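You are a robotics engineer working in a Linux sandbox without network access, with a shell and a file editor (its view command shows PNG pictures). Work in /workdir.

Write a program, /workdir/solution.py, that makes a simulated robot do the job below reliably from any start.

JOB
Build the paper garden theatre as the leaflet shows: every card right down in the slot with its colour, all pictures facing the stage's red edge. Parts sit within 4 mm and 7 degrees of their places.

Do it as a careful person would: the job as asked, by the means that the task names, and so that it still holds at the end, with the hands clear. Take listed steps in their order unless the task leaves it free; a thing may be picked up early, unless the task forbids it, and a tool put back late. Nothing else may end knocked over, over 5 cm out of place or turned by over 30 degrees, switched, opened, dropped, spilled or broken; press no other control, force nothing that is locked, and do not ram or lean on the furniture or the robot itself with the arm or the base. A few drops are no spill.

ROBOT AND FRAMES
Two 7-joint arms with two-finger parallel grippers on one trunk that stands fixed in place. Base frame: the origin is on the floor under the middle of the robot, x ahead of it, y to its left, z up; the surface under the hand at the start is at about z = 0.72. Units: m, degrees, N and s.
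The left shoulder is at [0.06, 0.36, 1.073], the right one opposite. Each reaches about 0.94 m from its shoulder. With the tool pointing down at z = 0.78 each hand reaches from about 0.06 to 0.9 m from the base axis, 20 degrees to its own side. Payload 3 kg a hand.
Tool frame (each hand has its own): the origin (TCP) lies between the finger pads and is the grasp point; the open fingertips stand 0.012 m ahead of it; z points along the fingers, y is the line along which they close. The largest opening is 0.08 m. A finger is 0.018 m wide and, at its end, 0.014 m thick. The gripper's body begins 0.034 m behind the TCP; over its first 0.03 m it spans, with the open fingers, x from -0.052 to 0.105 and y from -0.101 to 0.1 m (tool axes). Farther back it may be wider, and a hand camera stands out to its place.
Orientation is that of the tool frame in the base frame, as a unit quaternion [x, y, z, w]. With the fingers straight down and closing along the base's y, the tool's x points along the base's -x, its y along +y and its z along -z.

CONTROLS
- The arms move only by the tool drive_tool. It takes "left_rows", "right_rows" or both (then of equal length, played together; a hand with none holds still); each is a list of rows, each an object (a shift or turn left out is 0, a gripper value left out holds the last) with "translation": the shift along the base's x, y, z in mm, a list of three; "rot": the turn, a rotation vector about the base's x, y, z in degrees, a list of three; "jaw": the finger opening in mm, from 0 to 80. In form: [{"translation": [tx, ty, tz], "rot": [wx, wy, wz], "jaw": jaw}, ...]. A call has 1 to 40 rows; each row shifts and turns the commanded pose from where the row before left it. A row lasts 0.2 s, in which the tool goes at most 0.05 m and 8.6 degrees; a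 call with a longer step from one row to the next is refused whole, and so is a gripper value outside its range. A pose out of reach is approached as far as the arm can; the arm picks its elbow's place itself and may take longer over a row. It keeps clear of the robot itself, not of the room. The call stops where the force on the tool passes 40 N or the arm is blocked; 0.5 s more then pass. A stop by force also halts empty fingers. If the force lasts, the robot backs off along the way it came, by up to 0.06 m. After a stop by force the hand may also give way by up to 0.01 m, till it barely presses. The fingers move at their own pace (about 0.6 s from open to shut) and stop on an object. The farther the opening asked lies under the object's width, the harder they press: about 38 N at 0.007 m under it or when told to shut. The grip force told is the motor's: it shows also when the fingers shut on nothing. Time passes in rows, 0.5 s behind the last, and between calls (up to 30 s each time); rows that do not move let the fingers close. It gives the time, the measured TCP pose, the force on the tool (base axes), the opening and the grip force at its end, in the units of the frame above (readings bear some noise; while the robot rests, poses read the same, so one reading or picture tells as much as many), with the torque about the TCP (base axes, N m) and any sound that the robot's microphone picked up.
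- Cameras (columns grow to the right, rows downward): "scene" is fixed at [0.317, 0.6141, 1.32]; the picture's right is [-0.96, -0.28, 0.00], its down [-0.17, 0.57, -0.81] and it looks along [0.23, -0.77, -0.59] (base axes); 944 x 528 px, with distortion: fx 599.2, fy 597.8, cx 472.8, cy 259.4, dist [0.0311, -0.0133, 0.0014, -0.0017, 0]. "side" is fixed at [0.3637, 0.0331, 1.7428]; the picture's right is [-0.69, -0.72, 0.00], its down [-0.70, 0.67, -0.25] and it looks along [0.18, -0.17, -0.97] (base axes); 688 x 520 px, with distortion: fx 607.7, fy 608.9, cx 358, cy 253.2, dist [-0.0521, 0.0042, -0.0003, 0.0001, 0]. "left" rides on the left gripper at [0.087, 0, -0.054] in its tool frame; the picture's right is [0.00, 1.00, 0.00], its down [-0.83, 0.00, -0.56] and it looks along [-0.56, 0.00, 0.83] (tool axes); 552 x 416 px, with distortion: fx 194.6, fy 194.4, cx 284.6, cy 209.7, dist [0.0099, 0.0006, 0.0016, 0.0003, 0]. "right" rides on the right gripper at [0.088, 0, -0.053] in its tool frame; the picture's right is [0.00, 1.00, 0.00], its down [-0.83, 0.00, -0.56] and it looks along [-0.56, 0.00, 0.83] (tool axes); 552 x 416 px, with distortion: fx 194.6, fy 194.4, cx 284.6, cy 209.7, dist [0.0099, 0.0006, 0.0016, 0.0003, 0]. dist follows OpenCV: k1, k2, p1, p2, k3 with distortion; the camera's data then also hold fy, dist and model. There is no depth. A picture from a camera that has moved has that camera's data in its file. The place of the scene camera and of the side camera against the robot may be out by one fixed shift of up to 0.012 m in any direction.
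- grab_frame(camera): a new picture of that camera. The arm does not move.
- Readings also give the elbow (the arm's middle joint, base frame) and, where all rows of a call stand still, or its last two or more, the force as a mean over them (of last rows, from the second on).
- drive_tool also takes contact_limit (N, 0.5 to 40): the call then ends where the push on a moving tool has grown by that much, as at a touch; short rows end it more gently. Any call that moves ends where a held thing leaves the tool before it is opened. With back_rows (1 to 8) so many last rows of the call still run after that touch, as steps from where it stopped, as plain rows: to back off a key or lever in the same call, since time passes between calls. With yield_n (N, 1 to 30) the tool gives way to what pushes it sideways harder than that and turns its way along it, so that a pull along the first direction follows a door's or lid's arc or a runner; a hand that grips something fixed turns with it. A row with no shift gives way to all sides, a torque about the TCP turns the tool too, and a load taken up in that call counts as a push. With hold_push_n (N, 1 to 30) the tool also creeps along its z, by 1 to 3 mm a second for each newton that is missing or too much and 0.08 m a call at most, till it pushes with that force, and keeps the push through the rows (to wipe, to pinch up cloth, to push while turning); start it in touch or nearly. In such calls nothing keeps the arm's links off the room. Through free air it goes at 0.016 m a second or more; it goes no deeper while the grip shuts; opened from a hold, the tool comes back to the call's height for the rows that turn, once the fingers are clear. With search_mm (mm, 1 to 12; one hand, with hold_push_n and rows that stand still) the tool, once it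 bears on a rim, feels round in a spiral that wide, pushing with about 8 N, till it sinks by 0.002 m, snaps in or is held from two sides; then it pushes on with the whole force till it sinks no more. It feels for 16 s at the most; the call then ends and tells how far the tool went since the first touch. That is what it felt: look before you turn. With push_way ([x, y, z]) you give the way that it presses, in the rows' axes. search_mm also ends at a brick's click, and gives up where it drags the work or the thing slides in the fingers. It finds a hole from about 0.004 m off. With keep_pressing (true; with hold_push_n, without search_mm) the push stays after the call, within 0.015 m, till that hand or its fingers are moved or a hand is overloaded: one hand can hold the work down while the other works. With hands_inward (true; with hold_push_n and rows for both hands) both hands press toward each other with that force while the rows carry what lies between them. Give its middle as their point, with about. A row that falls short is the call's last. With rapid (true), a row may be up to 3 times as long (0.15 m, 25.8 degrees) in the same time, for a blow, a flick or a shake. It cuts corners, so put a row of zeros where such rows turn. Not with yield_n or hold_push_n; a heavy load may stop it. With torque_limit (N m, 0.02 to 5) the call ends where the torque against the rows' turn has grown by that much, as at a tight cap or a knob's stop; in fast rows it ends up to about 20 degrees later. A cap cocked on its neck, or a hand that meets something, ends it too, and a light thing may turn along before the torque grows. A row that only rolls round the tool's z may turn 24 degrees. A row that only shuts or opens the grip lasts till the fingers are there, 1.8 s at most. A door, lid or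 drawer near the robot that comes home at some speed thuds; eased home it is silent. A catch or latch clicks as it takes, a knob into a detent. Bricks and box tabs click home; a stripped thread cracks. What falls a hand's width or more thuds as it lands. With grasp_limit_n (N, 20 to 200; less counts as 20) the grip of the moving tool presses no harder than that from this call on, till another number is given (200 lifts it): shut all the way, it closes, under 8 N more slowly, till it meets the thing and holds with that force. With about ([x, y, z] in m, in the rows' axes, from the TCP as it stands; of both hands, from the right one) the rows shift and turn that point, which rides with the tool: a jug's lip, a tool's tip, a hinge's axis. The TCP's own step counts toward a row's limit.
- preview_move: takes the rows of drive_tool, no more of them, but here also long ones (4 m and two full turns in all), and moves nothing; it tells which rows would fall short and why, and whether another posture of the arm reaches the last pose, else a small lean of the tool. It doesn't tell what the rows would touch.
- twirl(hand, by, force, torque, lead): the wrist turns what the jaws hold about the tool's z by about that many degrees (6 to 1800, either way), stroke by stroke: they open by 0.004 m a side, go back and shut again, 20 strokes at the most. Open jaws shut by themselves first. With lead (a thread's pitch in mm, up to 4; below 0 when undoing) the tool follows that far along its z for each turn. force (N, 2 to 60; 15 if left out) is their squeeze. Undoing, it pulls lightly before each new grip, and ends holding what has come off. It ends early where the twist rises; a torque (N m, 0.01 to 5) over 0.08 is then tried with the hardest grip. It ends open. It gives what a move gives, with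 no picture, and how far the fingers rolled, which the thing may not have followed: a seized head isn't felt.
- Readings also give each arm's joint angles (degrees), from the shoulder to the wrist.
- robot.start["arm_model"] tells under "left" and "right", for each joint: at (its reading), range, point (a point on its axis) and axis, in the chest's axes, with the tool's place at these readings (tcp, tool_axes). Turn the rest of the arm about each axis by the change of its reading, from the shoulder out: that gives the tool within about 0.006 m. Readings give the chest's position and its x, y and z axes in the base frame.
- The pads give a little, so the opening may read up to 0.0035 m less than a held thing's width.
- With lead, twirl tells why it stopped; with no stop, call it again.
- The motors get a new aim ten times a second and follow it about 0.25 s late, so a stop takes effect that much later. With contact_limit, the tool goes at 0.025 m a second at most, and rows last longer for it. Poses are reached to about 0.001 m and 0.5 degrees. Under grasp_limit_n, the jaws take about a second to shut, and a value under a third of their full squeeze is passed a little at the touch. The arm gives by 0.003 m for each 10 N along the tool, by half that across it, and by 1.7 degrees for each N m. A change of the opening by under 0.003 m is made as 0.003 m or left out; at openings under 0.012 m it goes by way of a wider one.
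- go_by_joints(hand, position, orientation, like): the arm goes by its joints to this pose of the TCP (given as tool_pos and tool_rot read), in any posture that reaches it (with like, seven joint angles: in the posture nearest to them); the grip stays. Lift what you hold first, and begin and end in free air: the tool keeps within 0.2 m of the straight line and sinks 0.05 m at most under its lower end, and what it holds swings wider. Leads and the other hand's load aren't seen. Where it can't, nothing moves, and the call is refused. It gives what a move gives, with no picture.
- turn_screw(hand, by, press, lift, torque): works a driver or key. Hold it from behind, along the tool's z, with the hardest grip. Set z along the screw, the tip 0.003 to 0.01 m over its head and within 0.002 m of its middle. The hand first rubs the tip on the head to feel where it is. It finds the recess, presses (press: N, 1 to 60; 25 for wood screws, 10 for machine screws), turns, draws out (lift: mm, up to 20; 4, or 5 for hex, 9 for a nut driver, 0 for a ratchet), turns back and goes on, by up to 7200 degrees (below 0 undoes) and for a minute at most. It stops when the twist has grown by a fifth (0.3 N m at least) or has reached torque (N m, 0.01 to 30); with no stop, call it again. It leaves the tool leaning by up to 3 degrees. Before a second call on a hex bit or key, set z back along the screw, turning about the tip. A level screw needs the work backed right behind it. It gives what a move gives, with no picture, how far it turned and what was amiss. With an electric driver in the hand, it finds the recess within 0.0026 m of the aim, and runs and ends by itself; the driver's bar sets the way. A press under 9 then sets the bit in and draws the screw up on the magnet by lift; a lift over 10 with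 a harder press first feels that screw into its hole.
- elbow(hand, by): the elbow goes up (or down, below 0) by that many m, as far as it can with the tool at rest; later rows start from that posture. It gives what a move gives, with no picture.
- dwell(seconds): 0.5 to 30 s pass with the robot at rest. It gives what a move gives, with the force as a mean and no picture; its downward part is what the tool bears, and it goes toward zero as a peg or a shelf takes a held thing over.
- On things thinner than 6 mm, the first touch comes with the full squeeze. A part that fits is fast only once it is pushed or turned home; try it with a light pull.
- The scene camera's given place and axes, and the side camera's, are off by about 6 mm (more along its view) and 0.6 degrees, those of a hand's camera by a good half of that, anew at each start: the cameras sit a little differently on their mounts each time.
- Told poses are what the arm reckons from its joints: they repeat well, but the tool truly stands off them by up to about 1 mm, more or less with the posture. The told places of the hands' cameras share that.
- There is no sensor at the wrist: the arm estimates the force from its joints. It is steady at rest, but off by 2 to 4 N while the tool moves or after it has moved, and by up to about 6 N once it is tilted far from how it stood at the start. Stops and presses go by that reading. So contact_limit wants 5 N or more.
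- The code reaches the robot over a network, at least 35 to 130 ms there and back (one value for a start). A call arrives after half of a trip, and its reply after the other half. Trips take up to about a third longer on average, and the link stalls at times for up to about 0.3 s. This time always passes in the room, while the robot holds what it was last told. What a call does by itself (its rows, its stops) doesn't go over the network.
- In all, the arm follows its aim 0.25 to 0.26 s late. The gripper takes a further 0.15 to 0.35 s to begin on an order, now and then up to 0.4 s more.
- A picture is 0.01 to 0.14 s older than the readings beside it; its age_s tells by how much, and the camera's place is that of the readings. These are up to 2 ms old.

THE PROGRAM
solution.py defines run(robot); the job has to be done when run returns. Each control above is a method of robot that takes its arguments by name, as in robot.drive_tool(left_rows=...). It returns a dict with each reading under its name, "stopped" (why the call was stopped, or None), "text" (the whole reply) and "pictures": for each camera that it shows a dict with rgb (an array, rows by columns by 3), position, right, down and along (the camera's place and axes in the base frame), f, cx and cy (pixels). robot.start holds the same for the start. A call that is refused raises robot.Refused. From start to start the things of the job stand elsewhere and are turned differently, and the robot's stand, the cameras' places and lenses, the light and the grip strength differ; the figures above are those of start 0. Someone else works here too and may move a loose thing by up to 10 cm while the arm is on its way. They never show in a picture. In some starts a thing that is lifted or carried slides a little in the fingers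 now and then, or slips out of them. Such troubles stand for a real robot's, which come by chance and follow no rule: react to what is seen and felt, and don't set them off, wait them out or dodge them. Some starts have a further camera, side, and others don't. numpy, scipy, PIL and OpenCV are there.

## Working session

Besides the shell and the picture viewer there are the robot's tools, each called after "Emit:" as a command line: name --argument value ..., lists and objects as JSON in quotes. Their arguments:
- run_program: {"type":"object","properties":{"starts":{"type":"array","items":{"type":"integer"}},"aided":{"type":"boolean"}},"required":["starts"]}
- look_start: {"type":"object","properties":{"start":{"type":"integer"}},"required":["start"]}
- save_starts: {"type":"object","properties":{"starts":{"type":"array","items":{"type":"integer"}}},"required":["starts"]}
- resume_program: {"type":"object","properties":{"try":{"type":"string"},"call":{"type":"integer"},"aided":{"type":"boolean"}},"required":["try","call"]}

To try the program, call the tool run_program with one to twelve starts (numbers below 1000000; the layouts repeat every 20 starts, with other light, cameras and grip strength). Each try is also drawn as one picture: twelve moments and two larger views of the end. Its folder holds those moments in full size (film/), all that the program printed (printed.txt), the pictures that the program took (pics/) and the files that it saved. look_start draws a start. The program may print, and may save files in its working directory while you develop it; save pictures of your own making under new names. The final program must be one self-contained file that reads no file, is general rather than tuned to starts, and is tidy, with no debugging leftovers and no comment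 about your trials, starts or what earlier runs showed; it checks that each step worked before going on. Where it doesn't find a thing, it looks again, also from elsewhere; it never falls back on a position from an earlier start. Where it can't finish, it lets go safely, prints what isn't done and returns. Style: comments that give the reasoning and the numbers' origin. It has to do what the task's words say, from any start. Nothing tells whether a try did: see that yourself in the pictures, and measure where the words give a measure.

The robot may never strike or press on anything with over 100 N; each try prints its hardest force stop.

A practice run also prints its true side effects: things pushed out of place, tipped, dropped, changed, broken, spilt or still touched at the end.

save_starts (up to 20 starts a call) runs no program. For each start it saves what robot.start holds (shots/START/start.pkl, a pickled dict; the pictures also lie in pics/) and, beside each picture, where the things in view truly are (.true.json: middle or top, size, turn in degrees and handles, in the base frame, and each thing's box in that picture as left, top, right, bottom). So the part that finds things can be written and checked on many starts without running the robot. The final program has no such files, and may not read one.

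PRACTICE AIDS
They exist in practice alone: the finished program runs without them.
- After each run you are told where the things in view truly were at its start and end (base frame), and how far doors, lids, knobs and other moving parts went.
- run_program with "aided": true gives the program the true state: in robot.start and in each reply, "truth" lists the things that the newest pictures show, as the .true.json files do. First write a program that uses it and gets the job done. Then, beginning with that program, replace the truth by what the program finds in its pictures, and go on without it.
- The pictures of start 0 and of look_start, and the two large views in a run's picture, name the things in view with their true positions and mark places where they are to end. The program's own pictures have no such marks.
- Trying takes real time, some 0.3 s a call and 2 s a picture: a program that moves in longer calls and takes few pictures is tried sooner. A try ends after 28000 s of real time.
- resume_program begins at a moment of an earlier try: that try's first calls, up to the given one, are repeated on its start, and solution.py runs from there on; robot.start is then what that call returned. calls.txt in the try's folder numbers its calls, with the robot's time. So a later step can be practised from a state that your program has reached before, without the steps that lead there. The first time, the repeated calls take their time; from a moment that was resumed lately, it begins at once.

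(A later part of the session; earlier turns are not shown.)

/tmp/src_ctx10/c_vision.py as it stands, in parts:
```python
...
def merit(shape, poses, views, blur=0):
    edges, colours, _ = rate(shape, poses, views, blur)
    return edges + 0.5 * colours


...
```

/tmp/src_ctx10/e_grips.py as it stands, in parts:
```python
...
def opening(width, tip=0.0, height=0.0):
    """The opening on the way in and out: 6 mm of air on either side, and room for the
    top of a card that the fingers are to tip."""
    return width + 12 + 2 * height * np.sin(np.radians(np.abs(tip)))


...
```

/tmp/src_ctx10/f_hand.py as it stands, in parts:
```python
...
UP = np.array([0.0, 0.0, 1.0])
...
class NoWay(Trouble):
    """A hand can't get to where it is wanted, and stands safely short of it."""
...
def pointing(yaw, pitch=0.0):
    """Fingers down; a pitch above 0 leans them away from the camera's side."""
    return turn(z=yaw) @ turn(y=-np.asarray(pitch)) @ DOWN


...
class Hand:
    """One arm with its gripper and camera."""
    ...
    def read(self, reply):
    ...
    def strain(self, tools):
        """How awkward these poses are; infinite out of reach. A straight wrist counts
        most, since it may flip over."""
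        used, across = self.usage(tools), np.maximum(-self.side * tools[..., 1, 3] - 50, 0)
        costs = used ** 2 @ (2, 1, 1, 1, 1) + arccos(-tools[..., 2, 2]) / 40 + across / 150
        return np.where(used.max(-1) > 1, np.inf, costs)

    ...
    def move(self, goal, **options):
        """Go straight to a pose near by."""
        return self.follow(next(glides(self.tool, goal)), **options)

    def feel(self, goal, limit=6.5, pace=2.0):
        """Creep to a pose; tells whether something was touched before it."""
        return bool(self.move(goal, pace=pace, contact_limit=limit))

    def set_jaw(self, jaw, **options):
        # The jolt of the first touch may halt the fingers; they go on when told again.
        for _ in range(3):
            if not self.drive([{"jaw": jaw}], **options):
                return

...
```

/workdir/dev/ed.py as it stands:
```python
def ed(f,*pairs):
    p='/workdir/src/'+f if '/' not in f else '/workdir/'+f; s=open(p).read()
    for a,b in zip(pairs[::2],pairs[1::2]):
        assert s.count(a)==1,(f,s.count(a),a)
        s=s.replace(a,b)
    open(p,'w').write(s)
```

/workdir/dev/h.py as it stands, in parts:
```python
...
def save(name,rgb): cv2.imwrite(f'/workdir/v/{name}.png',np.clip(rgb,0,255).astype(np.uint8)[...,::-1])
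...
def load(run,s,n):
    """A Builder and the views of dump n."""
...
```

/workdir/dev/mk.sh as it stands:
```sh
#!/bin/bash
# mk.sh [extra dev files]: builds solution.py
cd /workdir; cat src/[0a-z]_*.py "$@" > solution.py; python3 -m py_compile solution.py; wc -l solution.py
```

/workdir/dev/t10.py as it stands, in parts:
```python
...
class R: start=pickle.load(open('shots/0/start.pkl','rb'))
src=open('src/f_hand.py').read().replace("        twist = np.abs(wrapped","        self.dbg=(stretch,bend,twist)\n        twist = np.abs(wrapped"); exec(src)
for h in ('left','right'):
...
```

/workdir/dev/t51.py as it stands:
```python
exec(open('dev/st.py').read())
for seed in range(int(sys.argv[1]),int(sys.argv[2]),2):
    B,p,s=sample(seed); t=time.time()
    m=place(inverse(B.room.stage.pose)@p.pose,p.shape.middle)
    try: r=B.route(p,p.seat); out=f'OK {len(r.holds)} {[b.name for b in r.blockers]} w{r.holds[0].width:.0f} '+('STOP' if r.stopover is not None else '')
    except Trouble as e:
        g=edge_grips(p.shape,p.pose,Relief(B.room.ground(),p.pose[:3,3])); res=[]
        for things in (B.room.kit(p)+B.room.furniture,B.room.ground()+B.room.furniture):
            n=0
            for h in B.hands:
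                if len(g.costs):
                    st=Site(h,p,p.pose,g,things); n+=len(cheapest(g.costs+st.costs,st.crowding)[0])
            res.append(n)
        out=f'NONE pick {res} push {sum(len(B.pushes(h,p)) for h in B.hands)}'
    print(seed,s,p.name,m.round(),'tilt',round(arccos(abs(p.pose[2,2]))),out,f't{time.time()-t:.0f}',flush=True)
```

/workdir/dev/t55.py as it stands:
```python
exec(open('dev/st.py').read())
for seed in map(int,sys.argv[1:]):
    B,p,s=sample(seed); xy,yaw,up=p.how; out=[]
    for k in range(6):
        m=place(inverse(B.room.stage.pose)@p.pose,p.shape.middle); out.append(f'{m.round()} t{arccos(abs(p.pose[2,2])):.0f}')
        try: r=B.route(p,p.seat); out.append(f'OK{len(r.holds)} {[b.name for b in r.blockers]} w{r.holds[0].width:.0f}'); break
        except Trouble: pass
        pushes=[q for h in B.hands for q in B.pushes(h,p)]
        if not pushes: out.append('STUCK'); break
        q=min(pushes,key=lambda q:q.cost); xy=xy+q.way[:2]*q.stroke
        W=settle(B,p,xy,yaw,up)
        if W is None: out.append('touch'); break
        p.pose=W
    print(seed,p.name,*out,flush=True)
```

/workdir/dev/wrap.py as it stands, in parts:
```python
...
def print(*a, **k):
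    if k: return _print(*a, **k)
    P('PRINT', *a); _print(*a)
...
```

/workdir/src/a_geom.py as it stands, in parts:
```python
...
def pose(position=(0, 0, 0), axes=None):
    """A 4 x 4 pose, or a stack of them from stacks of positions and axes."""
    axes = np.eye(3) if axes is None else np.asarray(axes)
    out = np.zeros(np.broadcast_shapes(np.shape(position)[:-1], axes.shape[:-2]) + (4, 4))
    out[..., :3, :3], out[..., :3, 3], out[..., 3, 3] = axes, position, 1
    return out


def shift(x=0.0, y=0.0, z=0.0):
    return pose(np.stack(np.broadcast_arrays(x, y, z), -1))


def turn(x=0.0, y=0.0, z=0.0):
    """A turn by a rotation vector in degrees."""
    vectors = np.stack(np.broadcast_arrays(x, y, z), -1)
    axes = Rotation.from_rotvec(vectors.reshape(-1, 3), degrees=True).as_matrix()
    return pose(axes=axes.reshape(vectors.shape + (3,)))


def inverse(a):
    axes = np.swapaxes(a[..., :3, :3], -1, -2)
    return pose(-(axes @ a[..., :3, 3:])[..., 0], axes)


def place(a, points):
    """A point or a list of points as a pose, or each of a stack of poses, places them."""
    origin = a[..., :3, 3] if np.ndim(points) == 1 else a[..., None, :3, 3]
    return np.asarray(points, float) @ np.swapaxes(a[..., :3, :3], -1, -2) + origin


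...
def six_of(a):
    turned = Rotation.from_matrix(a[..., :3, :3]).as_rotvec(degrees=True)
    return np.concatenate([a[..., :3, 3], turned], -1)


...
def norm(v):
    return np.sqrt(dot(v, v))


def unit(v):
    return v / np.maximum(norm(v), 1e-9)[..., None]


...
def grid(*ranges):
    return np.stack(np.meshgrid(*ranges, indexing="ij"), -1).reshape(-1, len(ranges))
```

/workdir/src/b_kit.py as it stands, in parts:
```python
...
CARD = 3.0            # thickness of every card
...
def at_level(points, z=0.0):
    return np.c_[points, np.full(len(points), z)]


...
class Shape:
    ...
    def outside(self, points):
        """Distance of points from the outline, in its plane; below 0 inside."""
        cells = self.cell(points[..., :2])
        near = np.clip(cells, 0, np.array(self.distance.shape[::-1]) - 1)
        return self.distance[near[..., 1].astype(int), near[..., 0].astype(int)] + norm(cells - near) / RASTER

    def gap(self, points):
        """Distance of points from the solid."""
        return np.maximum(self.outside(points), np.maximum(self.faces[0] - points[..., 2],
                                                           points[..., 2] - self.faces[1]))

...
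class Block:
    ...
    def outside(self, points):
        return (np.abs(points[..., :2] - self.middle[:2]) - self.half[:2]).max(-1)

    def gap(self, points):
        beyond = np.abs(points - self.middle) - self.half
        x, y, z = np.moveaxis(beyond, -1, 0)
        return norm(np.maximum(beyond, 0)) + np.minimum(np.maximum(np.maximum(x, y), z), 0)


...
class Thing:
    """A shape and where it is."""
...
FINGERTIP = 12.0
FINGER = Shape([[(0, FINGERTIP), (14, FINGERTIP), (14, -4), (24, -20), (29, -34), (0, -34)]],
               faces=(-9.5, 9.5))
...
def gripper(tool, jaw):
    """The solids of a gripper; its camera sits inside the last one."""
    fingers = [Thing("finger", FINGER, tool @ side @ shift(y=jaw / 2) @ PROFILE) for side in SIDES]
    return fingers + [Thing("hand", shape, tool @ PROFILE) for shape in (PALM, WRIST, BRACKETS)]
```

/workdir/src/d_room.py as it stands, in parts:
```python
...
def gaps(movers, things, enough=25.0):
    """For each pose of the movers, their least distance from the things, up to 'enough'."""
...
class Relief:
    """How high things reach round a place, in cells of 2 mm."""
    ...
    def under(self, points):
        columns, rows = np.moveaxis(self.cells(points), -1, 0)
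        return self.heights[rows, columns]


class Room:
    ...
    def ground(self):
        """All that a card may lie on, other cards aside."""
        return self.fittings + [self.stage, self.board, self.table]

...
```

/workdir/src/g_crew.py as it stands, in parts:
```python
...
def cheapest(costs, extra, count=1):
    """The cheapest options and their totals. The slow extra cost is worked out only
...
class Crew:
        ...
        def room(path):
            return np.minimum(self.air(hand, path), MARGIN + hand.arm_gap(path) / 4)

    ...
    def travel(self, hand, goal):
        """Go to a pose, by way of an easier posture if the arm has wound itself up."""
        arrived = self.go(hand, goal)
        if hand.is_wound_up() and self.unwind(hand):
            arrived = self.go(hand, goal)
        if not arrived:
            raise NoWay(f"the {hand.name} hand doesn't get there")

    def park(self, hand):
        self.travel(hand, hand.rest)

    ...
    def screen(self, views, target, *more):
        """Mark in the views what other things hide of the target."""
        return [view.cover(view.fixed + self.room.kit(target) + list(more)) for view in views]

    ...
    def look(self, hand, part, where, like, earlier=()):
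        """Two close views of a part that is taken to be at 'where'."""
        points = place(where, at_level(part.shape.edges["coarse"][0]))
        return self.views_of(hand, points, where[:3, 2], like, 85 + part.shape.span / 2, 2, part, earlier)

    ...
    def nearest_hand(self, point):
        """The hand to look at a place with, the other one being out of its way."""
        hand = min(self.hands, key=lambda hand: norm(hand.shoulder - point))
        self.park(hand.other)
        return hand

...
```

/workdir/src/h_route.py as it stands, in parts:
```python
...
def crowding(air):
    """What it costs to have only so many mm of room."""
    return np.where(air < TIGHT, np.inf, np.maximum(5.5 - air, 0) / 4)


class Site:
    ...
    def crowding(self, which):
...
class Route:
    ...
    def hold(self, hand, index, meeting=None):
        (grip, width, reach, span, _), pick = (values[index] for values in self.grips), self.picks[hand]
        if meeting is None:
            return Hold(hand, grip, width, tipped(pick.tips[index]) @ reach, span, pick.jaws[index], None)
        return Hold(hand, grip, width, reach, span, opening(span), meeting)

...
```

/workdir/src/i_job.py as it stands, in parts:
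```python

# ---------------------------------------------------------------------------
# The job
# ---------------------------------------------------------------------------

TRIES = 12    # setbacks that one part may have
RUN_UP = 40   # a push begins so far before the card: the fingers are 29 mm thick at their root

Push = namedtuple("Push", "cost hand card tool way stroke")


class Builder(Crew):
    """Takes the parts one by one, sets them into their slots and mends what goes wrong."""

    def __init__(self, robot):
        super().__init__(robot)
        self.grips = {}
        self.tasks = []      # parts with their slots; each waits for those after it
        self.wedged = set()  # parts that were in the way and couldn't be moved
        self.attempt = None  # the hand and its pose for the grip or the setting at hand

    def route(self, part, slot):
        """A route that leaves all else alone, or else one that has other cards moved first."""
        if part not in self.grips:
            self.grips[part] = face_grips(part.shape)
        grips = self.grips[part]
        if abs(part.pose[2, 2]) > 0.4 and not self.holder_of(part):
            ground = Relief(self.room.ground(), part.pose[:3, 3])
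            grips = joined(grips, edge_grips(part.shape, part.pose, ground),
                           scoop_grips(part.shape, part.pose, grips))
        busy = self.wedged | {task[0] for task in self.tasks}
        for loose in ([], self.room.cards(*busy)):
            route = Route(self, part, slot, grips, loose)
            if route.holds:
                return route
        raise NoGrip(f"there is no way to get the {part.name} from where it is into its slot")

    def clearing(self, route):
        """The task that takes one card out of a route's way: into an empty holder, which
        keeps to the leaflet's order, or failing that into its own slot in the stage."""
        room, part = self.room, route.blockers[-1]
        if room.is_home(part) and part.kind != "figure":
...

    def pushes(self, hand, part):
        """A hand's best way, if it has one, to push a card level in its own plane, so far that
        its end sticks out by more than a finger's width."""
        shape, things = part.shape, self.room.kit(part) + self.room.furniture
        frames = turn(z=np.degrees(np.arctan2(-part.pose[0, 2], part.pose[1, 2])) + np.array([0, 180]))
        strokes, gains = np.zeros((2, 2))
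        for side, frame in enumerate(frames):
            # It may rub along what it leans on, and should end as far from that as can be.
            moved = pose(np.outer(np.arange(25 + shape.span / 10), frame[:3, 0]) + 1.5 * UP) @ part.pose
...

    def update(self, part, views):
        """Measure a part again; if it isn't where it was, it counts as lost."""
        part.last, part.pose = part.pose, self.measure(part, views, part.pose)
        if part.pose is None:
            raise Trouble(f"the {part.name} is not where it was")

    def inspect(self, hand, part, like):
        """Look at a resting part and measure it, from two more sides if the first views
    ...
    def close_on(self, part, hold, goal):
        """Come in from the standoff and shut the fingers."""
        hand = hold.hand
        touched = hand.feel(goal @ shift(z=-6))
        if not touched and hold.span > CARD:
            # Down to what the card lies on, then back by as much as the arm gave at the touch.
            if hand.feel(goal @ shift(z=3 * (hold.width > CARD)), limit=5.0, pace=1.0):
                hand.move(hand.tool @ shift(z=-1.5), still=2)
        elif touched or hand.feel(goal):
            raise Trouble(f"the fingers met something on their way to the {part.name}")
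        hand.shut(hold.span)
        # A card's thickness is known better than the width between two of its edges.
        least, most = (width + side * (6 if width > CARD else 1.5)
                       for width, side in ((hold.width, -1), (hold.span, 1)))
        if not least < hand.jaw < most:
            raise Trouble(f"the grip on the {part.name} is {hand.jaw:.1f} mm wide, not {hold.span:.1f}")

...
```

View /workdir/v/a.png

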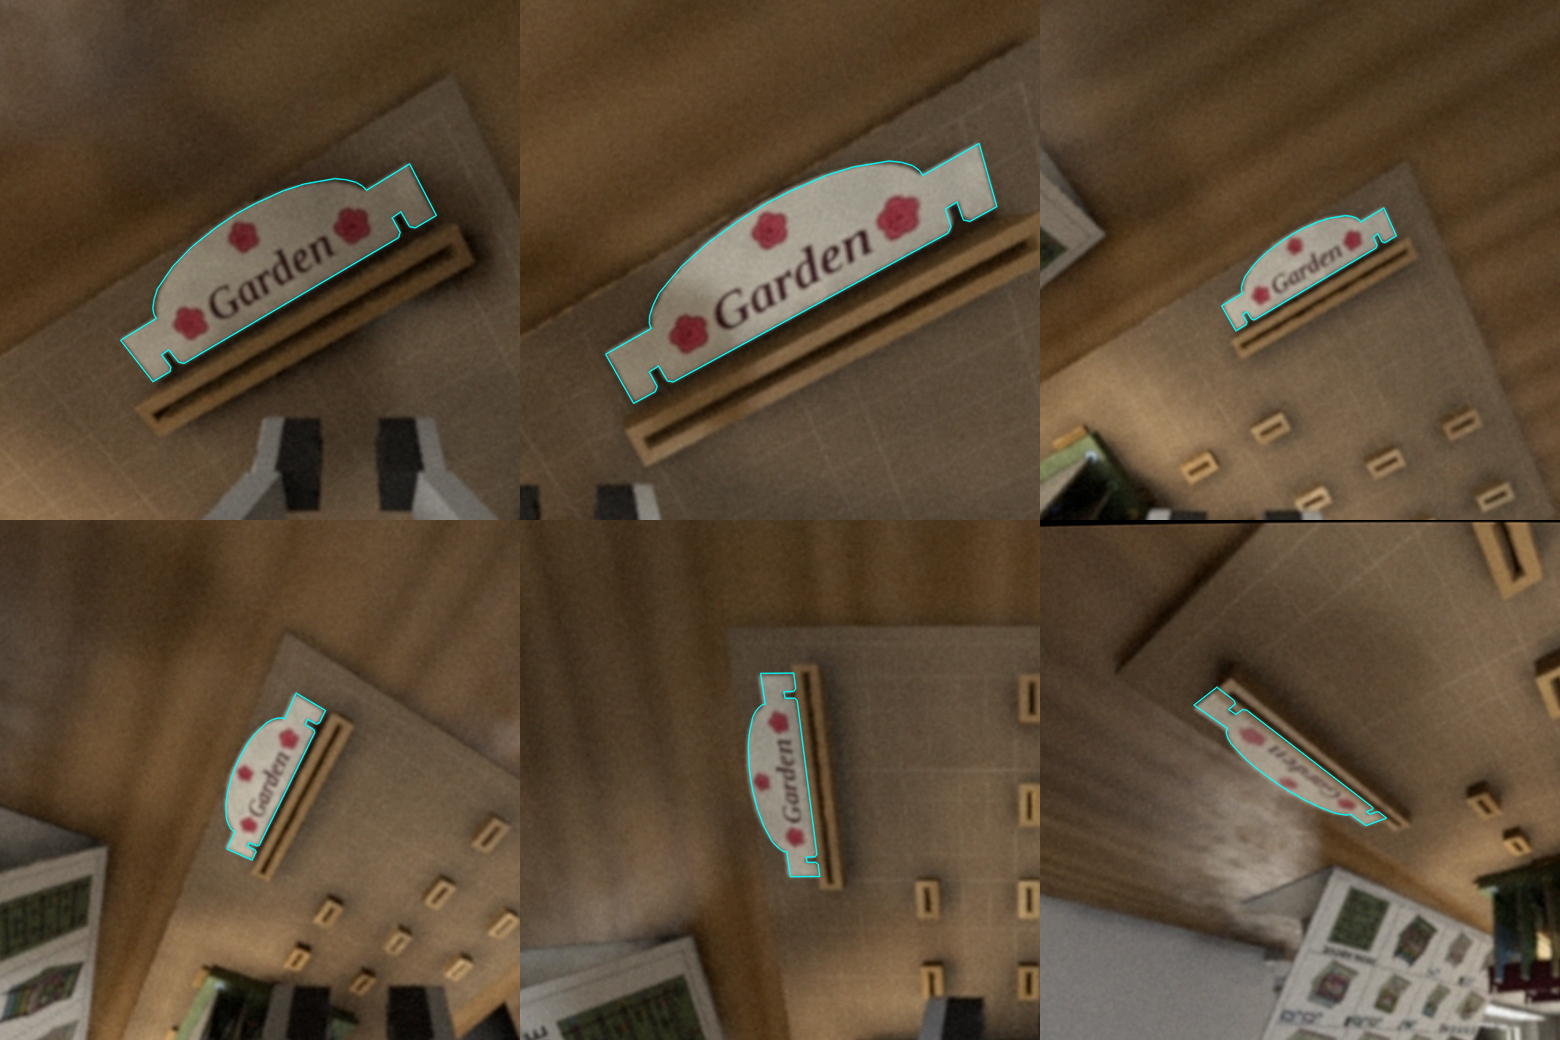

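```bash
cd /workdir; python3 - <<'E'
exec(open('dev/ed.py').read())
s=open('src/i_job.py').read()
a=s.index('    def pushes'); b=s.index('    def update(self')
s=s[:a]+'''    def slides(self, part):
        """The level ways in which a card can be slid: any way if it lies, else in its own plane.
        With each go the stroke that is free, and how much room the card gains by it."""
        shape, kit = part.shape, self.room.kit(part)
        level = part.pose[:3, 0] if abs(part.pose[2, 2]) > 0.99 else np.cross(UP, part.pose[:3, 2])
        frames = turn(z=np.degrees(np.arctan2(level[1], level[0])) + np.arange(0, 360, 30 if lies(part) else 180))
        foot = place(part.pose, shape.skin)[:, 2].min() + CARD
        higher = [thing for thing in kit if place(thing.pose, thing.shape.skin)[:, 2].max() > foot]
        strokes, gains = np.zeros((2, len(frames)))
        for side, frame in enumerate(frames):
            moved = pose(np.outer(np.arange(STROKE + 5), frame[:3, 0]) + 1.5 * UP) @ part.pose
            airs = np.array([gaps([Thing("card", shape, moved)], [thing]) for thing in kit + self.room.furniture])
            # It may rub along what it touches now, and has to stay on the board.
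            x, y, _ = place(inverse(self.room.board.pose) @ moved, shape.middle).T
            free = np.cumprod((airs > np.where(airs[:, :1] < 2, -3, 0)).all(0)
                              & (self.room.board.shape.outside(np.c_[x, y]) < 0)).sum()
            apart = np.min([thing.shape.gap(place(inverse(thing.pose) @ moved[free - 1], shape.skin))
                            for thing in higher], 0)
            strokes[side], gains[side] = free - 5, np.minimum(apart, 25).mean() / 2 if free > 20 else -np.inf
        return frames, strokes, gains

    def pushes(self, hand, part):
        """A hand's best way, if it has one, to push a card to where there is more room."""
        shape, things = part.shape, self.room.kit(part) + self.room.furniture
        frames, strokes, gains = self.slides(part)
        points, _, _, walls = (values[::2] for values in shape.edges["fine"])
        rim, facing = place(part.pose, at_level(points)), walls @ part.pose[:3, :2].T @ frames[:, :3, 0].T
        point, side = np.nonzero(facing < -0.5)
        index, aside, roll, lean, spin = grid(np.arange(len(point)), [0, -4, 4, -7, 7], [0, -20, 20], [0, 30],
                                              np.arange(0, 360, 90)).T
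        rim, side = rim[point[index]], side[index]
        ways, strokes = frames[side, :3, 0], strokes[side]
        # The shut fingers meet the rim with their last 4 mm, or skim the ground if it is so near.
        # At their root they are 29 mm thick, which only matters beside a steep card.
        run_up = 20 if lies(part) else 40
        skims = (rim[:, 2] - Relief(self.room.ground(), rim[0]).under(rim - 10 * ways) < 6) & lies(part)
        tools = (pose(rim) @ frames[side] @ shift(y=aside) @ turn(x=roll) @ turn(y=-lean) @ pointing(spin)
                 @ shift(z=np.where(skims, CARD / 2, 4) - FINGERTIP))
        # Pushed in line with its middle, a card slides and doesn't turn.
        levers = norm(np.cross(rim - place(part.pose, shape.middle), ways))
        costs = hand.strain(tools) + levers / 20 + np.abs(aside) / 10 - gains[side]
        costs[skims & ((roll != 0) | (lean != 0))] = np.inf

        def cramped(i):
            clear = shift(z=4.0 * skims[i]) @ tools[i]
            before = shift(z=[[0], [20], [50]]) @ pose(-run_up * ways[i]) @ clear
            along = pose(np.linspace(-20, strokes[i] - 10, 4)[..., None] * ways[i]) @ clear
            air = np.r_[gaps(gripper(before.reshape(-1, 4, 4), 0), things + [part], 5.5),
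                        gaps(gripper(along.reshape(-1, 4, 4), 0), things, 5.5)]
            return crowding(air.reshape(-1, len(i)).min(0))

        return [Push(cost, hand, part, pose(np.outer(np.arange(-run_up, 1), ways[i])) @ tools[i], ways[i],
                     strokes[i], skims[i]) for i, cost in zip(*cheapest(costs, cramped))]

    def nudge(self, part):
        """Where a card lies or leans so close to something that no finger gets between them,
        push it aside, or the loose card that it touches."""
        hand = self.nearest_hand(part.pose[:3, 3])
        self.inspect(hand, part, hand.tool)
        cards = [card for card in self.room.cards()
                 if card in self.wedged or gaps([Thing("card", card.shape, card.pose[None])], [part])[0] < 10]
        pushes = [push for card in cards for hand in self.hands for push in self.pushes(hand, card)]
        if not pushes:
            raise NoWay(f"there is no room to push the {part.name}")
        _, hand, card, path, way, stroke, skims = min(pushes, key=lambda push: push.cost)
        touch = path[np.argmax(gaps(gripper(path, 0), [card]) < 0.5)]
        self.park(hand.other)
        hand.set_jaw(0)
        self.travel(hand, shift(z=10 * skims) @ path[0])
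        if skims and hand.touch_down(shift(z=-3) @ path[0]):
            touch = shift(z=hand.tool[2, 3] - touch[2, 3]) @ touch
        start = hand.tool
        # More than the joints' friction reads as the hand turns back, less than moves the board.
        hand.feel(pose(stroke * way) @ touch, limit=12.0)
        hand.move(shift(z=3 * skims) @ start, pace=12.0)
        hand.move(shift(z=50) @ start, pace=12.0)
        hand.set_jaw(opening(CARD))
        hopes = pose(np.outer(np.arange(stroke + 5), way)) @ card.pose
        views = self.look(hand, card, hopes[-5], hand.tool)
        card.pose = hopes[merit(card.shape, hopes, self.screen(views, card), 3).argmax()]
        self.wedged.clear()
        self.update(card, views)

'''+s[b:]
open('src/i_job.py','w').write(s)
ed('src/i_job.py','''RUN_UP = 40   # a push begins so far before the card: the fingers are 29 mm thick at their root

Push = namedtuple("Push", "cost hand card tool way stroke")
''','''STROKE = 40   # of a push: a card's end then sticks out by more than a finger's width

# The path is the fingers' run-up to the card's rim.
Push = namedtuple("Push", "cost hand card path way stroke skims")


def lies(part):
    """Whether a part slopes by less than about 30 degrees."""
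    return abs(part.pose[2, 2]) > 0.85
''','''            # Down to what the card lies on, then back by as much as the arm gave at the touch.
            if hand.feel(goal @ shift(z=3 * (hold.width > CARD)), limit=5.0, pace=1.0):
                hand.move(hand.tool @ shift(z=-1.5), still=2)
''','''            hand.touch_down(goal @ shift(z=3 * (hold.width > CARD)))
''')
ed('src/f_hand.py','''    def set_jaw(self''','''    def touch_down(self, goal):
        """Feel for the ground, then go back by as much as the arm gave; tells whether it was there."""
        touched = self.feel(goal, limit=5.0, pace=1.0)
        if touched:
            self.move(self.tool @ shift(z=-1.5), still=2)
        return touched

    def set_jaw(self''')
ed('dev/t55.py','xy=xy+q.way[:2]*q.stroke','xy=xy+q.way[:2]*q.stroke; out.append("skim" if q.skims else "push")')
E
cat > dev/t57.py <<'E'
exec(open('dev/h.py').read())
B,views,p,D=load(33,109,134); p.pose=D['out']; B.tasks=[(p,p.seat)]
for h in B.hands: h.tool=h.rest
t=time.time(); print(B.slides(p)[1:])
qs=[q for h in B.hands for q in B.pushes(h,p)]
for q in qs: print(q.cost,q.hand.name,q.way,q.stroke,q.skims,six_of(inverse(B.room.stage.pose)@q.path[-1]))
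q=min(qs,key=lambda q:q.cost); p.pose=pose(q.way*q.stroke)@p.pose
r=B.route(p,p.seat); print([(h.hand.name,h.width) for h in r.holds],r.stopover,time.time()-t)
E
export OMP_NUM_THREADS=1 OPENBLAS_NUM_THREADS=1; python3 dev/t57.py; (timeout 500 python3 dev/t55.py 98 154 216 222 29 > /tmp/b0.txt & timeout 500 python3 dev/t55.py 71 97 165 209 > /tmp/b1.txt; wait); cat /tmp/b0.txt /tmp/b1.txt
```

```text
(array([40., 31., 16., 13., 16., 30., 40.,  0., -2., -2., -2.,  0.]), array([ 8.31, 11.64, 11.47,  -inf, 11.45, 11.49,  8.19,  -inf,  -inf,  -inf,  -inf,  -inf]))
-7.97901205219552 right [ 0.01 -1.   -0.  ] 40.0 True [ 105.64 -222.83   -4.55    0.    179.94   -0.14]
98 lupin [-100. -264.  -16.] t0 STUCK
154 lupin [ -24. -113.  -10.] t10 STUCK
216 gate [ 17. -97.  -6.] t26 skim [  52. -117.  -16.] t0 OK2 [] w32
222 tulip [ -17. -113.  -10.] t12 push [ -34. -116.  -10.] t16 OK3 [] w3
29 gate [ -23. -108.  -10.] t16 push [ -46. -114.  -16.] t0 OK1 [] w46
71 gate [-23. -99.  -8.] t25 skim [ -62. -108.  -12.] t13 OK1 [] w46
97 tree [  13. -103.   -9.] t18 push [  53. -103.  -13.] t9 OK1 [] w19
165 daisy [ -66. -107.  -11.] t18 STUCK
209 toadstool [-111.  -31.   -6.] t26 skim [-146.  -48.  -16.] t0 OK2 [] w20Traceback (most recent call last):
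  File "/workdir/dev/t57.py", line 8, in <module>
    r=B.route(p,p.seat); print([(h.hand.name,h.width) for h in r.holds],r.stopover,time.time()-t)
  File "/workdir/src/i_job.py", line 43, in route
    raise NoGrip(f"there is no way to get the {part.name} from where it is into its slot")
NoGrip: there is no way to get the sign from where it is into its slot
```

```bash
cd /workdir; cat > dev/e7.py <<'E'

def run(robot):
    h = Hand(robot, 'right'); o = Hand(robot, 'left'); h.other, o.other = o, h
    def tell(t): print(t, six_of(h.tool)[:3].round(1), h.force, round(h.jaw, 1))
    def snap(n): cv2.imwrite(n + '.png', robot.grab_frame(camera='right')['pictures']['right']['rgb'][..., ::-1])
    tell('start')
    h.move(shift(z=max(950 - h.tool[2, 3], 1)) @ h.tool)
    T = shift(768, -495, 729) @ pointing(-10, 20) @ shift(9, 0, -FINGERTIP)
    print(h.strain(T))
    h.move(shift(z=200) @ T, jaw=0); h.move(shift(z=60) @ T, still=2); snap('a'); h.move(shift(z=10) @ T, still=2); tell('above')
    print(h.feel(shift(z=-5) @ T, limit=5, pace=1.0)); tell('touch')
    print(h.move(shift(y=40) @ h.tool, pace=3.0, hold_push_n=5, push_way=[0, 0, -1])); tell('dragged')
    h.move(shift(z=60) @ h.tool, still=2); snap('b')
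    h.move(shift(z=-50) @ h.tool, still=2); print(h.feel(shift(z=-15) @ h.tool, limit=5, pace=1.0)); tell('touch')
    print(h.feel(shift(y=40) @ h.tool, limit=12.0)); tell('dragged')
    h.move(shift(z=60) @ h.tool, still=2); snap('c')
E
dev/mk.sh dev/e7.py; sed -n 920,928p runs/033_start109/calls.txt
```

```text
2460 solution.py
920 1573.4 s drive_tool
921 1575.8 s drive_tool
922 1575.8 s grab_frame
923 1577.8 s drive_tool
924 1577.8 s grab_frame
925 1582.2 s drive_tool
926 1584.2 s drive_tool
927 1586.1 s drive_tool
928 1588.5 s drive_tool
```

Emit:
resume_program --try "033_start109" --call 924

```text
start 109: the program crashed; ended at 1578 s after 0 calls; force stops 0; side effects: none; picture: runs/034_start109/film.png
truly, at the start (base frame, m): card rose middle [0.515, -0.36, 0.756], turned -90.0 degrees; card tulip middle [0.515, -0.428, 0.757], turned -90.0 degrees; card daisy middle [0.515, -0.496, 0.757], turned -90.0 degrees; card lupin middle [0.515, -0.564, 0.758], turned -90.0 degrees; card toadstool middle [0.59, -0.36, 0.75], turned -90.0 degrees; card bird middle [0.59, -0.428, 0.753], turned -90.0 degrees; card butterfly middle [0.59, -0.496, 0.756], turned -90.0 degrees; card watering can middle [0.59, -0.564, 0.747], turned -90.0 degrees; card clipped tree middle [0.665, -0.36, 0.758], turned -90.0 degrees; card gate middle [0.665, -0.428, 0.749], turned -90.0 degrees; card backdrop middle [0.742, -0.02, 0.782], turned -90.0 degrees; card arch middle [0.568, -0.02, 0.782], turned -90.0 degrees; card arch middle [0.684, -0.02, 0.782], turned -90.0 degrees; card arch middle [0.51, -0.02, 0.782], turned -90.0 degrees; card arch middle [0.626, -0.02, 0.782], turned -90.0 degrees; card comb middle [0.63, 0.095, 0.742], turned 0.0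 degrees
truly, at the end (base frame, m): card rose middle [0.616, -0.262, 0.76], turned -90.0 degrees; card tulip middle [0.646, -0.257, 0.761], turned -90.0 degrees; card daisy middle [0.646, -0.184, 0.761], turned -90.0 degrees; card lupin middle [0.675, -0.194, 0.762], turned -90.0 degrees; card toadstool middle [0.582, -0.176, 0.754], turned -90.0 degrees; card bird middle [0.706, -0.237, 0.757], turned -90.0 degrees; card butterfly middle [0.676, -0.247, 0.76], turned -90.0 degrees; card watering can middle [0.583, -0.271, 0.751], turned -90.0 degrees; card clipped tree middle [0.706, -0.205, 0.762], turned -89.0 degrees; card gate middle [0.616, -0.221, 0.753], turned -90.0 degrees; card backdrop middle [0.721, -0.22, 0.786], turned -90.0 degrees; card arch middle [0.691, -0.221, 0.786], turned -90.0 degrees; card arch middle [0.661, -0.221, 0.786], turned -90.0 degrees; card arch middle [0.631, -0.221, 0.786], turned -90.0 degrees; card arch middle [0.601, -0.221, 0.786], turned -90.0 degrees; card comb middle [0.661, -0.276, 0.839], turned 0.0 degrees
Traceback (most recent call last):
  File "solution.py", line 2447, in run
    h = Hand(robot, 'right'); o = Hand(robot, 'left'); h.other, o.other = o, h
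                                  ~~~~^^^^^^^^^^^^^^^
  File "solution.py", line 1115, in __init__
    view = View(robot.start["pictures"][name], self.tool)
                ~~~~~~~~~~~~~~~~~~~~~~~^^^^^^
KeyError: 'left'
```

```bash
cd /workdir; sed -i "s/^    h = Hand(robot, 'right')/    robot.start['pictures'].update({n: robot.grab_frame(camera=n)['pictures'][n] for n in ('left', 'right')})\n    h = Hand(robot, 'right')/" dev/e7.py; dev/mk.sh dev/e7.py
```

```text
2461 solution.py
```

Emit:
resume_program --try "033_start109" --call 924

```text
start 109: the program ran to its end; ended at 1606 s after 16 calls; force stops 0; side effects: none; picture: runs/035_start109/film.png
truly, at the start (base frame, m): card rose middle [0.515, -0.36, 0.756], turned -90.0 degrees; card tulip middle [0.515, -0.428, 0.757], turned -90.0 degrees; card daisy middle [0.515, -0.496, 0.757], turned -90.0 degrees; card lupin middle [0.515, -0.564, 0.758], turned -90.0 degrees; card toadstool middle [0.59, -0.36, 0.75], turned -90.0 degrees; card bird middle [0.59, -0.428, 0.753], turned -90.0 degrees; card butterfly middle [0.59, -0.496, 0.756], turned -90.0 degrees; card watering can middle [0.59, -0.564, 0.747], turned -90.0 degrees; card clipped tree middle [0.665, -0.36, 0.758], turned -90.0 degrees; card gate middle [0.665, -0.428, 0.749], turned -90.0 degrees; card backdrop middle [0.742, -0.02, 0.782], turned -90.0 degrees; card arch middle [0.568, -0.02, 0.782], turned -90.0 degrees; card arch middle [0.684, -0.02, 0.782], turned -90.0 degrees; card arch middle [0.51, -0.02, 0.782], turned -90.0 degrees; card arch middle [0.626, -0.02, 0.782], turned -90.0 degrees; card comb middle [0.63, 0.095, 0.742], turned 0.0 degrees
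truly, at the end (base frame, m): card rose middle [0.616, -0.262, 0.76], turned -90.0 degrees; card tulip middle [0.646, -0.257, 0.761], turned -90.0 degrees; card daisy middle [0.646, -0.184, 0.761], turned -90.0 degrees; card lupin middle [0.675, -0.194, 0.762], turned -90.0 degrees; card toadstool middle [0.582, -0.176, 0.754], turned -90.0 degrees; card bird middle [0.706, -0.237, 0.757], turned -90.0 degrees; card watering can middle [0.583, -0.271, 0.751], turned -90.0 degrees; card clipped tree middle [0.706, -0.205, 0.762], turned -89.0 degrees; card gate middle [0.616, -0.221, 0.753], turned -90.0 degrees; card backdrop middle [0.721, -0.22, 0.786], turned -90.0 degrees; card arch middle [0.691, -0.221, 0.786], turned -90.0 degrees; card arch middle [0.661, -0.221, 0.786], turned -90.0 degrees; card arch middle [0.631, -0.221, 0.786], turned -90.0 degrees; card arch middle [0.601, -0.221, 0.786], turned -90.0 degrees; card comb middle [0.661, -0.276, 0.839], turned 0.0 degrees; card comb middle [0.661, -0.165, 0.839], turned 0.0 degrees
start [615.7 -88.6 914.5] [ 3.   0.3 -0.8] 14.8
0.5100522922200523
above [ 755.3 -493.3  747.7] [ 1.6  1.2 -2.3] 0.0
True
touch [ 755.8 -492.8  743.5] [ 0.7  2.1 -0.1] 0.0
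None
dragged [ 756.4 -454.4  743.3] [-0.4 -3.1  5.2] 0.0
True
touch [ 756.  -452.1  743.6] [ 1.   1.  -1.5] 0.0
False
dragged [ 755.5 -412.   743.3] [ 1.6  1.9 -1.8] 0.0
```

```bash
cd /workdir; python3 -c "
import cv2,numpy as np
cv2.imwrite('v/a.png',np.hstack([cv2.imread(f'runs/035_start109/{n}.png') for n in 'abc']))"
```

```text
(no output)
```

View /workdir/v/a.png

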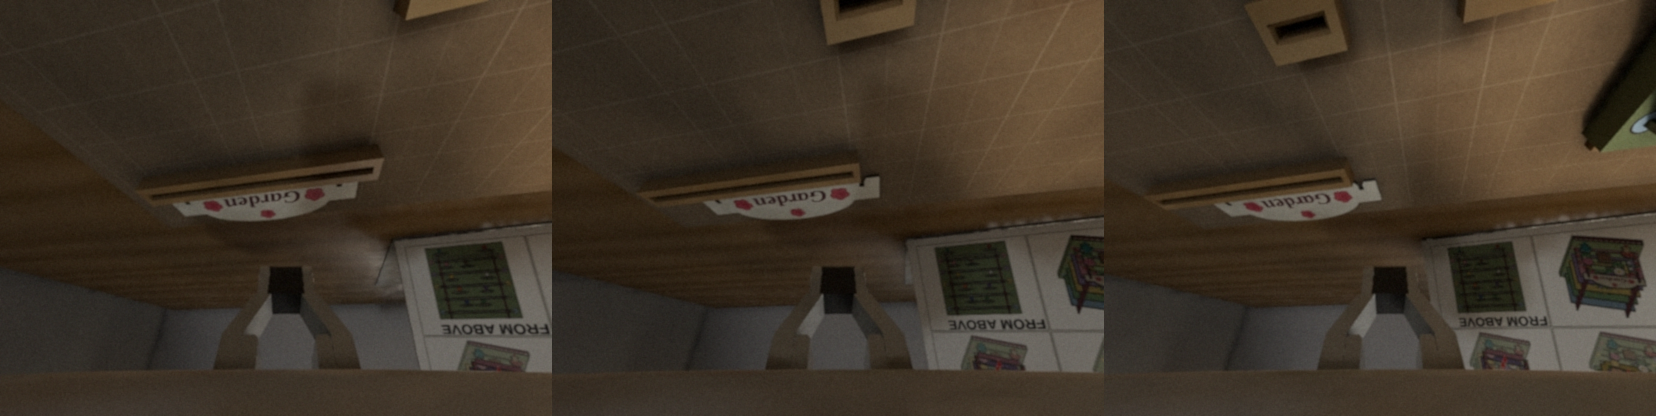

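```bash
cd /workdir; python3 - <<'E'
exec(open('dev/ed.py').read())
s=open('src/i_job.py').read()
a=s.index('    def slides'); b=s.index('    def update(self')
s=s[:a]+'''    def pushes(self, part):
        """For each way in which a card can be slid, the best push that a hand has for it."""
        things = self.room.kit(part) + self.room.furniture
        for way, stroke, gain in slides(self.room, part):
            tools, run_up, costs = face_touches(part) if lies(part) else rim_touches(part, way)

            def cramped(i):
                before = shift(z=[[0], [20], [50]]) @ pose(run_up) @ tools[i]
                along = pose(np.linspace(-20 * (not lies(part)), stroke, 5)[:, None, None] * way + 2 * UP) @ tools[i]
                air = np.r_[gaps(gripper(before.reshape(-1, 4, 4), 0), things + [part], 5.5),
                            gaps(gripper(along.reshape(-1, 4, 4), 0), things, 5.5)]
                return crowding(air.reshape(-1, len(i)).min(0))

            options = []
            for hand in self.hands:
                strain = np.maximum(hand.strain(tools), hand.strain(pose(stroke * way) @ tools))
                options += [Push(cost, hand, part, np.linspace(pose(run_up) @ tools[i], tools[i], 40), way, stroke)
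                            for i, cost in zip(*cheapest(costs + strain - gain, cramped))]
            yield from sorted(options, key=lambda push: push.cost)[:1]

    def frees(self, push, part):
        """Whether a part would have a route after this push."""
        before, push.card.pose = push.card.pose, pose(push.stroke * push.way) @ push.card.pose
        try:
            return bool(self.route(part, part.seat))
        except NoGrip:
            return False
        finally:
            push.card.pose = before

    def nudge(self, part):
        """Where a card lies or leans so close to something that no finger gets between them,
        slide it aside, or the loose card that it touches."""
        hand = self.nearest_hand(part.pose[:3, 3])
        self.inspect(hand, part, hand.tool)
        cards = [card for card in self.room.cards()
                 if card in self.wedged or gaps([Thing("card", card.shape, card.pose[None])], [part])[0] < 10]
        pushes = sorted((push for card in cards for push in self.pushes(card)), key=lambda push: push.cost)
        if not pushes:
            raise NoWay(f"there is no room to push the {part.name}")
        _, hand, card, path, way, stroke = next((push for push in pushes if self.frees(push, part)), pushes[0])
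        self.park(hand.other)
        hand.set_jaw(0)
        self.travel(hand, path[0])
        if lies(card):
            # Under a light press a card sticks to the rubber more than to the board.
            hand.feel(shift(z=-5) @ path[-1], limit=5.0, pace=1.0)
            hand.move(pose(stroke * way) @ hand.tool, pace=3.0, hold_push_n=5, push_way=[0, 0, -1])
        else:
            # More than the joints' friction reads as the hand turns back, less than moves the board.
            hand.feel(pose(stroke * way) @ path[np.argmax(gaps(gripper(path, 0), [card]) < 0.5)], limit=12.0)
            hand.move(path[0], pace=12.0)
        hand.move(shift(z=50) @ hand.tool, pace=12.0)
        hand.set_jaw(opening(CARD))
        hopes = pose(np.outer(np.arange(stroke + 5), way)) @ card.pose
        views = self.look(hand, card, hopes[-5], hand.tool)
        card.pose = hopes[merit(card.shape, hopes, self.screen(views, card), 3).argmax()]
        self.wedged.clear()
        self.update(card, views)

'''+s[b:]
open('src/i_job.py','w').write(s)
ed('src/i_job.py','''STROKE = 40   # of a push: a card's end then sticks out by more than a finger's width

# The path is the fingers' run-up to the card's rim.
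Push = namedtuple("Push", "cost hand card path way stroke skims")


def lies(part):
    """Whether a part slopes by less than about 30 degrees."""
    return abs(part.pose[2, 2]) > 0.85
''','''
# The path is the fingers' run-up to the card.
Push = namedtuple("Push", "cost hand card path way stroke")
''','''            hand.touch_down(goal @ shift(z=3 * (hold.width > CARD)))
''','''            # Down to what the card lies on, then back by as much as the arm gave at the touch.
            if hand.feel(goal @ shift(z=3 * (hold.width > CARD)), limit=5.0, pace=1.0):
                hand.move(hand.tool @ shift(z=-1.5), still=2)
''','TRIES = 12    # setbacks','TRIES = 12   # setbacks')
ed('src/f_hand.py','''    def touch_down(self, goal):
        """Feel for the ground, then go back by as much as the arm gave; tells whether it was there."""
        touched = self.feel(goal, limit=5.0, pace=1.0)
        if touched:
            self.move(self.tool @ shift(z=-1.5), still=2)
        return touched

''','')
open('src/h_slide.py','w').write('''

# ---------------------------------------------------------------------------
# Ways to slide a card that can't be gripped where it is
# ---------------------------------------------------------------------------


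def lies(part):
    """Whether a part slopes by less than about 30 degrees."""
    return abs(part.pose[2, 2]) > 0.85


def slides(room, part):
    """The level ways in which a card can be slid: any way if it lies, else in its own plane.
    With each go the best stroke and the room that the card has then."""
    shape, kit = part.shape, room.kit(part)
    level = part.pose[:3, 0] if abs(part.pose[2, 2]) > 0.99 else np.cross(UP, part.pose[:3, 2])
    foot = place(part.pose, shape.skin)[:, 2].min() + CARD
    higher = [thing for thing in kit if place(thing.pose, thing.shape.skin)[:, 2].max() > foot]
    # After 38 mm a wide card's end sticks out by more than a finger's width.
    spacing, strokes = (30, np.arange(66)) if lies(part) else (180, np.arange(44))
    for way in place(turn(z=np.arange(0, 360, spacing)), unit(level * (1, 1, 0))):
        moved = pose(np.outer(strokes, way) + 1.5 * UP) @ part.pose
        airs = np.array([gaps([Thing("card", shape, moved)], [thing]) for thing in kit + room.furniture])
        # It may rub along what it touches now, stays on the board, and ends 5 mm short of the rest.
        aboard = room.board.shape.outside(place(inverse(room.board.pose) @ moved, shape.middle)) < 0
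        free = np.cumprod((airs > np.where(airs[:, :1] < 2, -3, 0)).all(0) & (aboard | ~aboard[0])).sum() - 5
        if free > 15:
            apart = np.min([thing.shape.gap(place(inverse(thing.pose) @ moved[15:free], shape.skin))
                            for thing in higher], 0)
            gains = np.minimum(apart, 25).mean(1) / 2 + strokes[15:free] / 50
            yield way, 15 + gains.argmax(), gains.max()


def face_touches(part):
    """Shut fingers that press on a lying card, best near its middle, where it can't tip: their
    poses, where they come from, and their costs. If they lean, their lower edge touches."""
    spots = place(part.pose, at_level(part.shape.spots, np.sign(part.pose[2, 2]) * CARD / 2))
    index, yaw, pitch = grid(np.arange(len(spots)), np.arange(0, 360, 30), [0, -25, 25]).T
    tools = pose(spots[index]) @ pointing(yaw, pitch) @ shift(-np.sign(pitch) * FINGER.faces[1], 0, -FINGERTIP)
    return tools, 20 * UP, (norm(spots - spots.mean(0)) / 15)[index]


def rim_touches(part, way):
    """Likewise for fingers that meet a steep card's rim with their last 4 mm. They come from
    40 mm before it, since they are 29 mm thick at their root."""
    points, _, _, walls = (values[::2] for values in part.shape.edges["fine"])
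    rim = place(part.pose, at_level(points))[walls @ part.pose[:3, :2].T @ way < -0.5]
    index, aside, roll, lean, spin = grid(np.arange(len(rim)), [0, -4, 4, -7, 7], [0, -20, 20], [0, 30],
                                          np.arange(0, 360, 90)).T
    tools = (pose(rim[index], np.c_[way, np.cross(UP, way), UP]) @ shift(y=aside) @ turn(x=roll)
             @ turn(y=-lean) @ pointing(spin) @ shift(z=4 - FINGERTIP))
    # Pushed in line with its middle, a card slides and doesn't turn.
    levers = norm(np.cross(rim - place(part.pose, part.shape.middle), way))
    return tools, -40 * way, levers[index] / 20 + np.abs(aside) / 10
''')
ed('dev/t55.py','pushes=[q for h in B.hands for q in B.pushes(h,p)]','pushes=sorted(B.pushes(p),key=lambda q:q.cost)','q=min(pushes,key=lambda q:q.cost);','q=next((q for q in pushes if B.frees(q,p)),pushes[0]);','"skim" if q.skims else "push"','f"n{len(pushes)}"')
ed('dev/t51.py','sum(len(B.pushes(h,p)) for h in B.hands)','len(list(B.pushes(p)))')
E
cat > dev/t57.py <<'E'
exec(open('dev/h.py').read())
B,views,p,D=load(33,109,134); p.pose=D['out']; B.tasks=[(p,p.seat)]
for h in B.hands: h.tool=h.rest
t=time.time()
qs=sorted(B.pushes(p),key=lambda q:q.cost); print(time.time()-t)
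for q in qs: print(round(q.cost,1),q.hand.name,q.way,q.stroke,six_of(inverse(B.room.stage.pose)@q.path[-1]),B.frees(q,p))
E
export OMP_NUM_THREADS=1 OPENBLAS_NUM_THREADS=1; python3 dev/t57.py; (timeout 500 python3 dev/t55.py 98 154 216 222 29 > /tmp/b0.txt & timeout 500 python3 dev/t55.py 71 97 165 209 > /tmp/b1.txt; wait); cat /tmp/b0.txt /tmp/b1.txt
```

```text
0.458188533782959
-11.3 right [ 0.51 -0.86  0.  ] 30 [ 100.94 -287.11   -1.55    0.71  179.94   -0.14] False
-11.1 right [0.49 0.87 0.  ] 29 [ 100.93 -297.     -1.55    0.71  179.94   -0.14] False
-10.3 right [ 0.87 -0.49  0.  ] 15 [ 100.94 -287.11   -1.55    0.71  179.94   -0.14] False
-10.3 right [0.86 0.51 0.  ] 15 [ 100.94 -287.11   -1.55    0.71  179.94   -0.14] False
-9.6 right [ 0.01 -1.    0.  ] 60 [ 100.94 -287.11   -1.55    0.71  179.94   -0.14] False
-9.5 right [-0.01  1.    0.  ] 60 [ 100.94 -287.11   -1.55    0.71  179.94   -0.14] False
98 lupin [-100. -264.  -16.] t0 n1 [-118. -288.  -16.] t0 OK3 ['tulip', 'daisy'] w28
154 lupin [ -24. -113.  -10.] t10 n2 [ -35. -166.  -16.] t0 OK2 ['toadstool', 'rose'] w20
216 gate [ 17. -97.  -6.] t26 n6 [  69. -127.  -16.] t0 OK2 [] w32
222 tulip [ -17. -113.  -10.] t12 n3 [ -32. -126.  -16.] t0 OK1 [] w28
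29 gate [ -23. -108.  -10.] t16 n3 [ -38. -166.  -16.] t0 OK3 [] w32
71 gate [-23. -99.  -8.] t25 n5 [  35. -115.  -16.] t0 OK1 [] w46
97 tree [  13. -103.   -9.] t18 n3 [  65. -133.  -16.] t0 OK3 [] w28
165 daisy [ -66. -107.  -11.] t18 n2 [-101. -124.  -16.] t0 OK1 ['toadstool'] w28
209 toadstool [-111.  -31.   -6.] t26 n9 [-160.    3.  -16.] t0 OK2 [] w16
```

```bash
cd /workdir; cat > dev/t58.py <<'E'
exec(open('dev/h.py').read())
out=[]
for run,s in ((33,109),(33,100),(33,103),(33,107),(33,114),(32,101),(30,373),(30,416)):
    best=None
    for n in (3,4,6):
        B,views,part,D=load(run,s,n); S=B.room.stage.pose; Lf=B.room.leaflet.pose
        for v in views:
            pts=place(inverse(v.pose)@Lf,[(0,y,z) for y in (-300,-220,0,220,300) for z in (0,100)])
            px=pts[:,:2]/np.maximum(pts[:,2:],1)*v.f+v.centre
            sc=((px>0)&(px<v.size*(1,0.66))).all(1).sum()
            if best is None or sc>best[0]: best=(sc,v,Lf)
    sc,v,Lf=best
    z,y=np.meshgrid(np.arange(260,-40,-1.5),np.arange(450,-450,-1.2),indexing='ij')
    c=place(inverse(v.pose)@Lf,np.c_[0*y.ravel(),y.ravel(),z.ravel()])
    px=(c[:,:2]/np.maximum(c[:,2:],1)*v.f+v.centre).astype(np.float32).reshape(y.shape+(2,))
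    im=cv2.remap(v.rgb,px[...,0],px[...,1],cv2.INTER_LINEAR)
    for k in range(-400,401,100): im[-30:,int((450-k)/1.2)]=(0,255,255)
    im[int(260/1.5),::4]=(255,0,0)
    out.append(im)
save('a',np.hstack([np.vstack(out[:4]),np.vstack(out[4:])])*1.2)
E
python3 dev/t58.py
```

```text
(no output)
```

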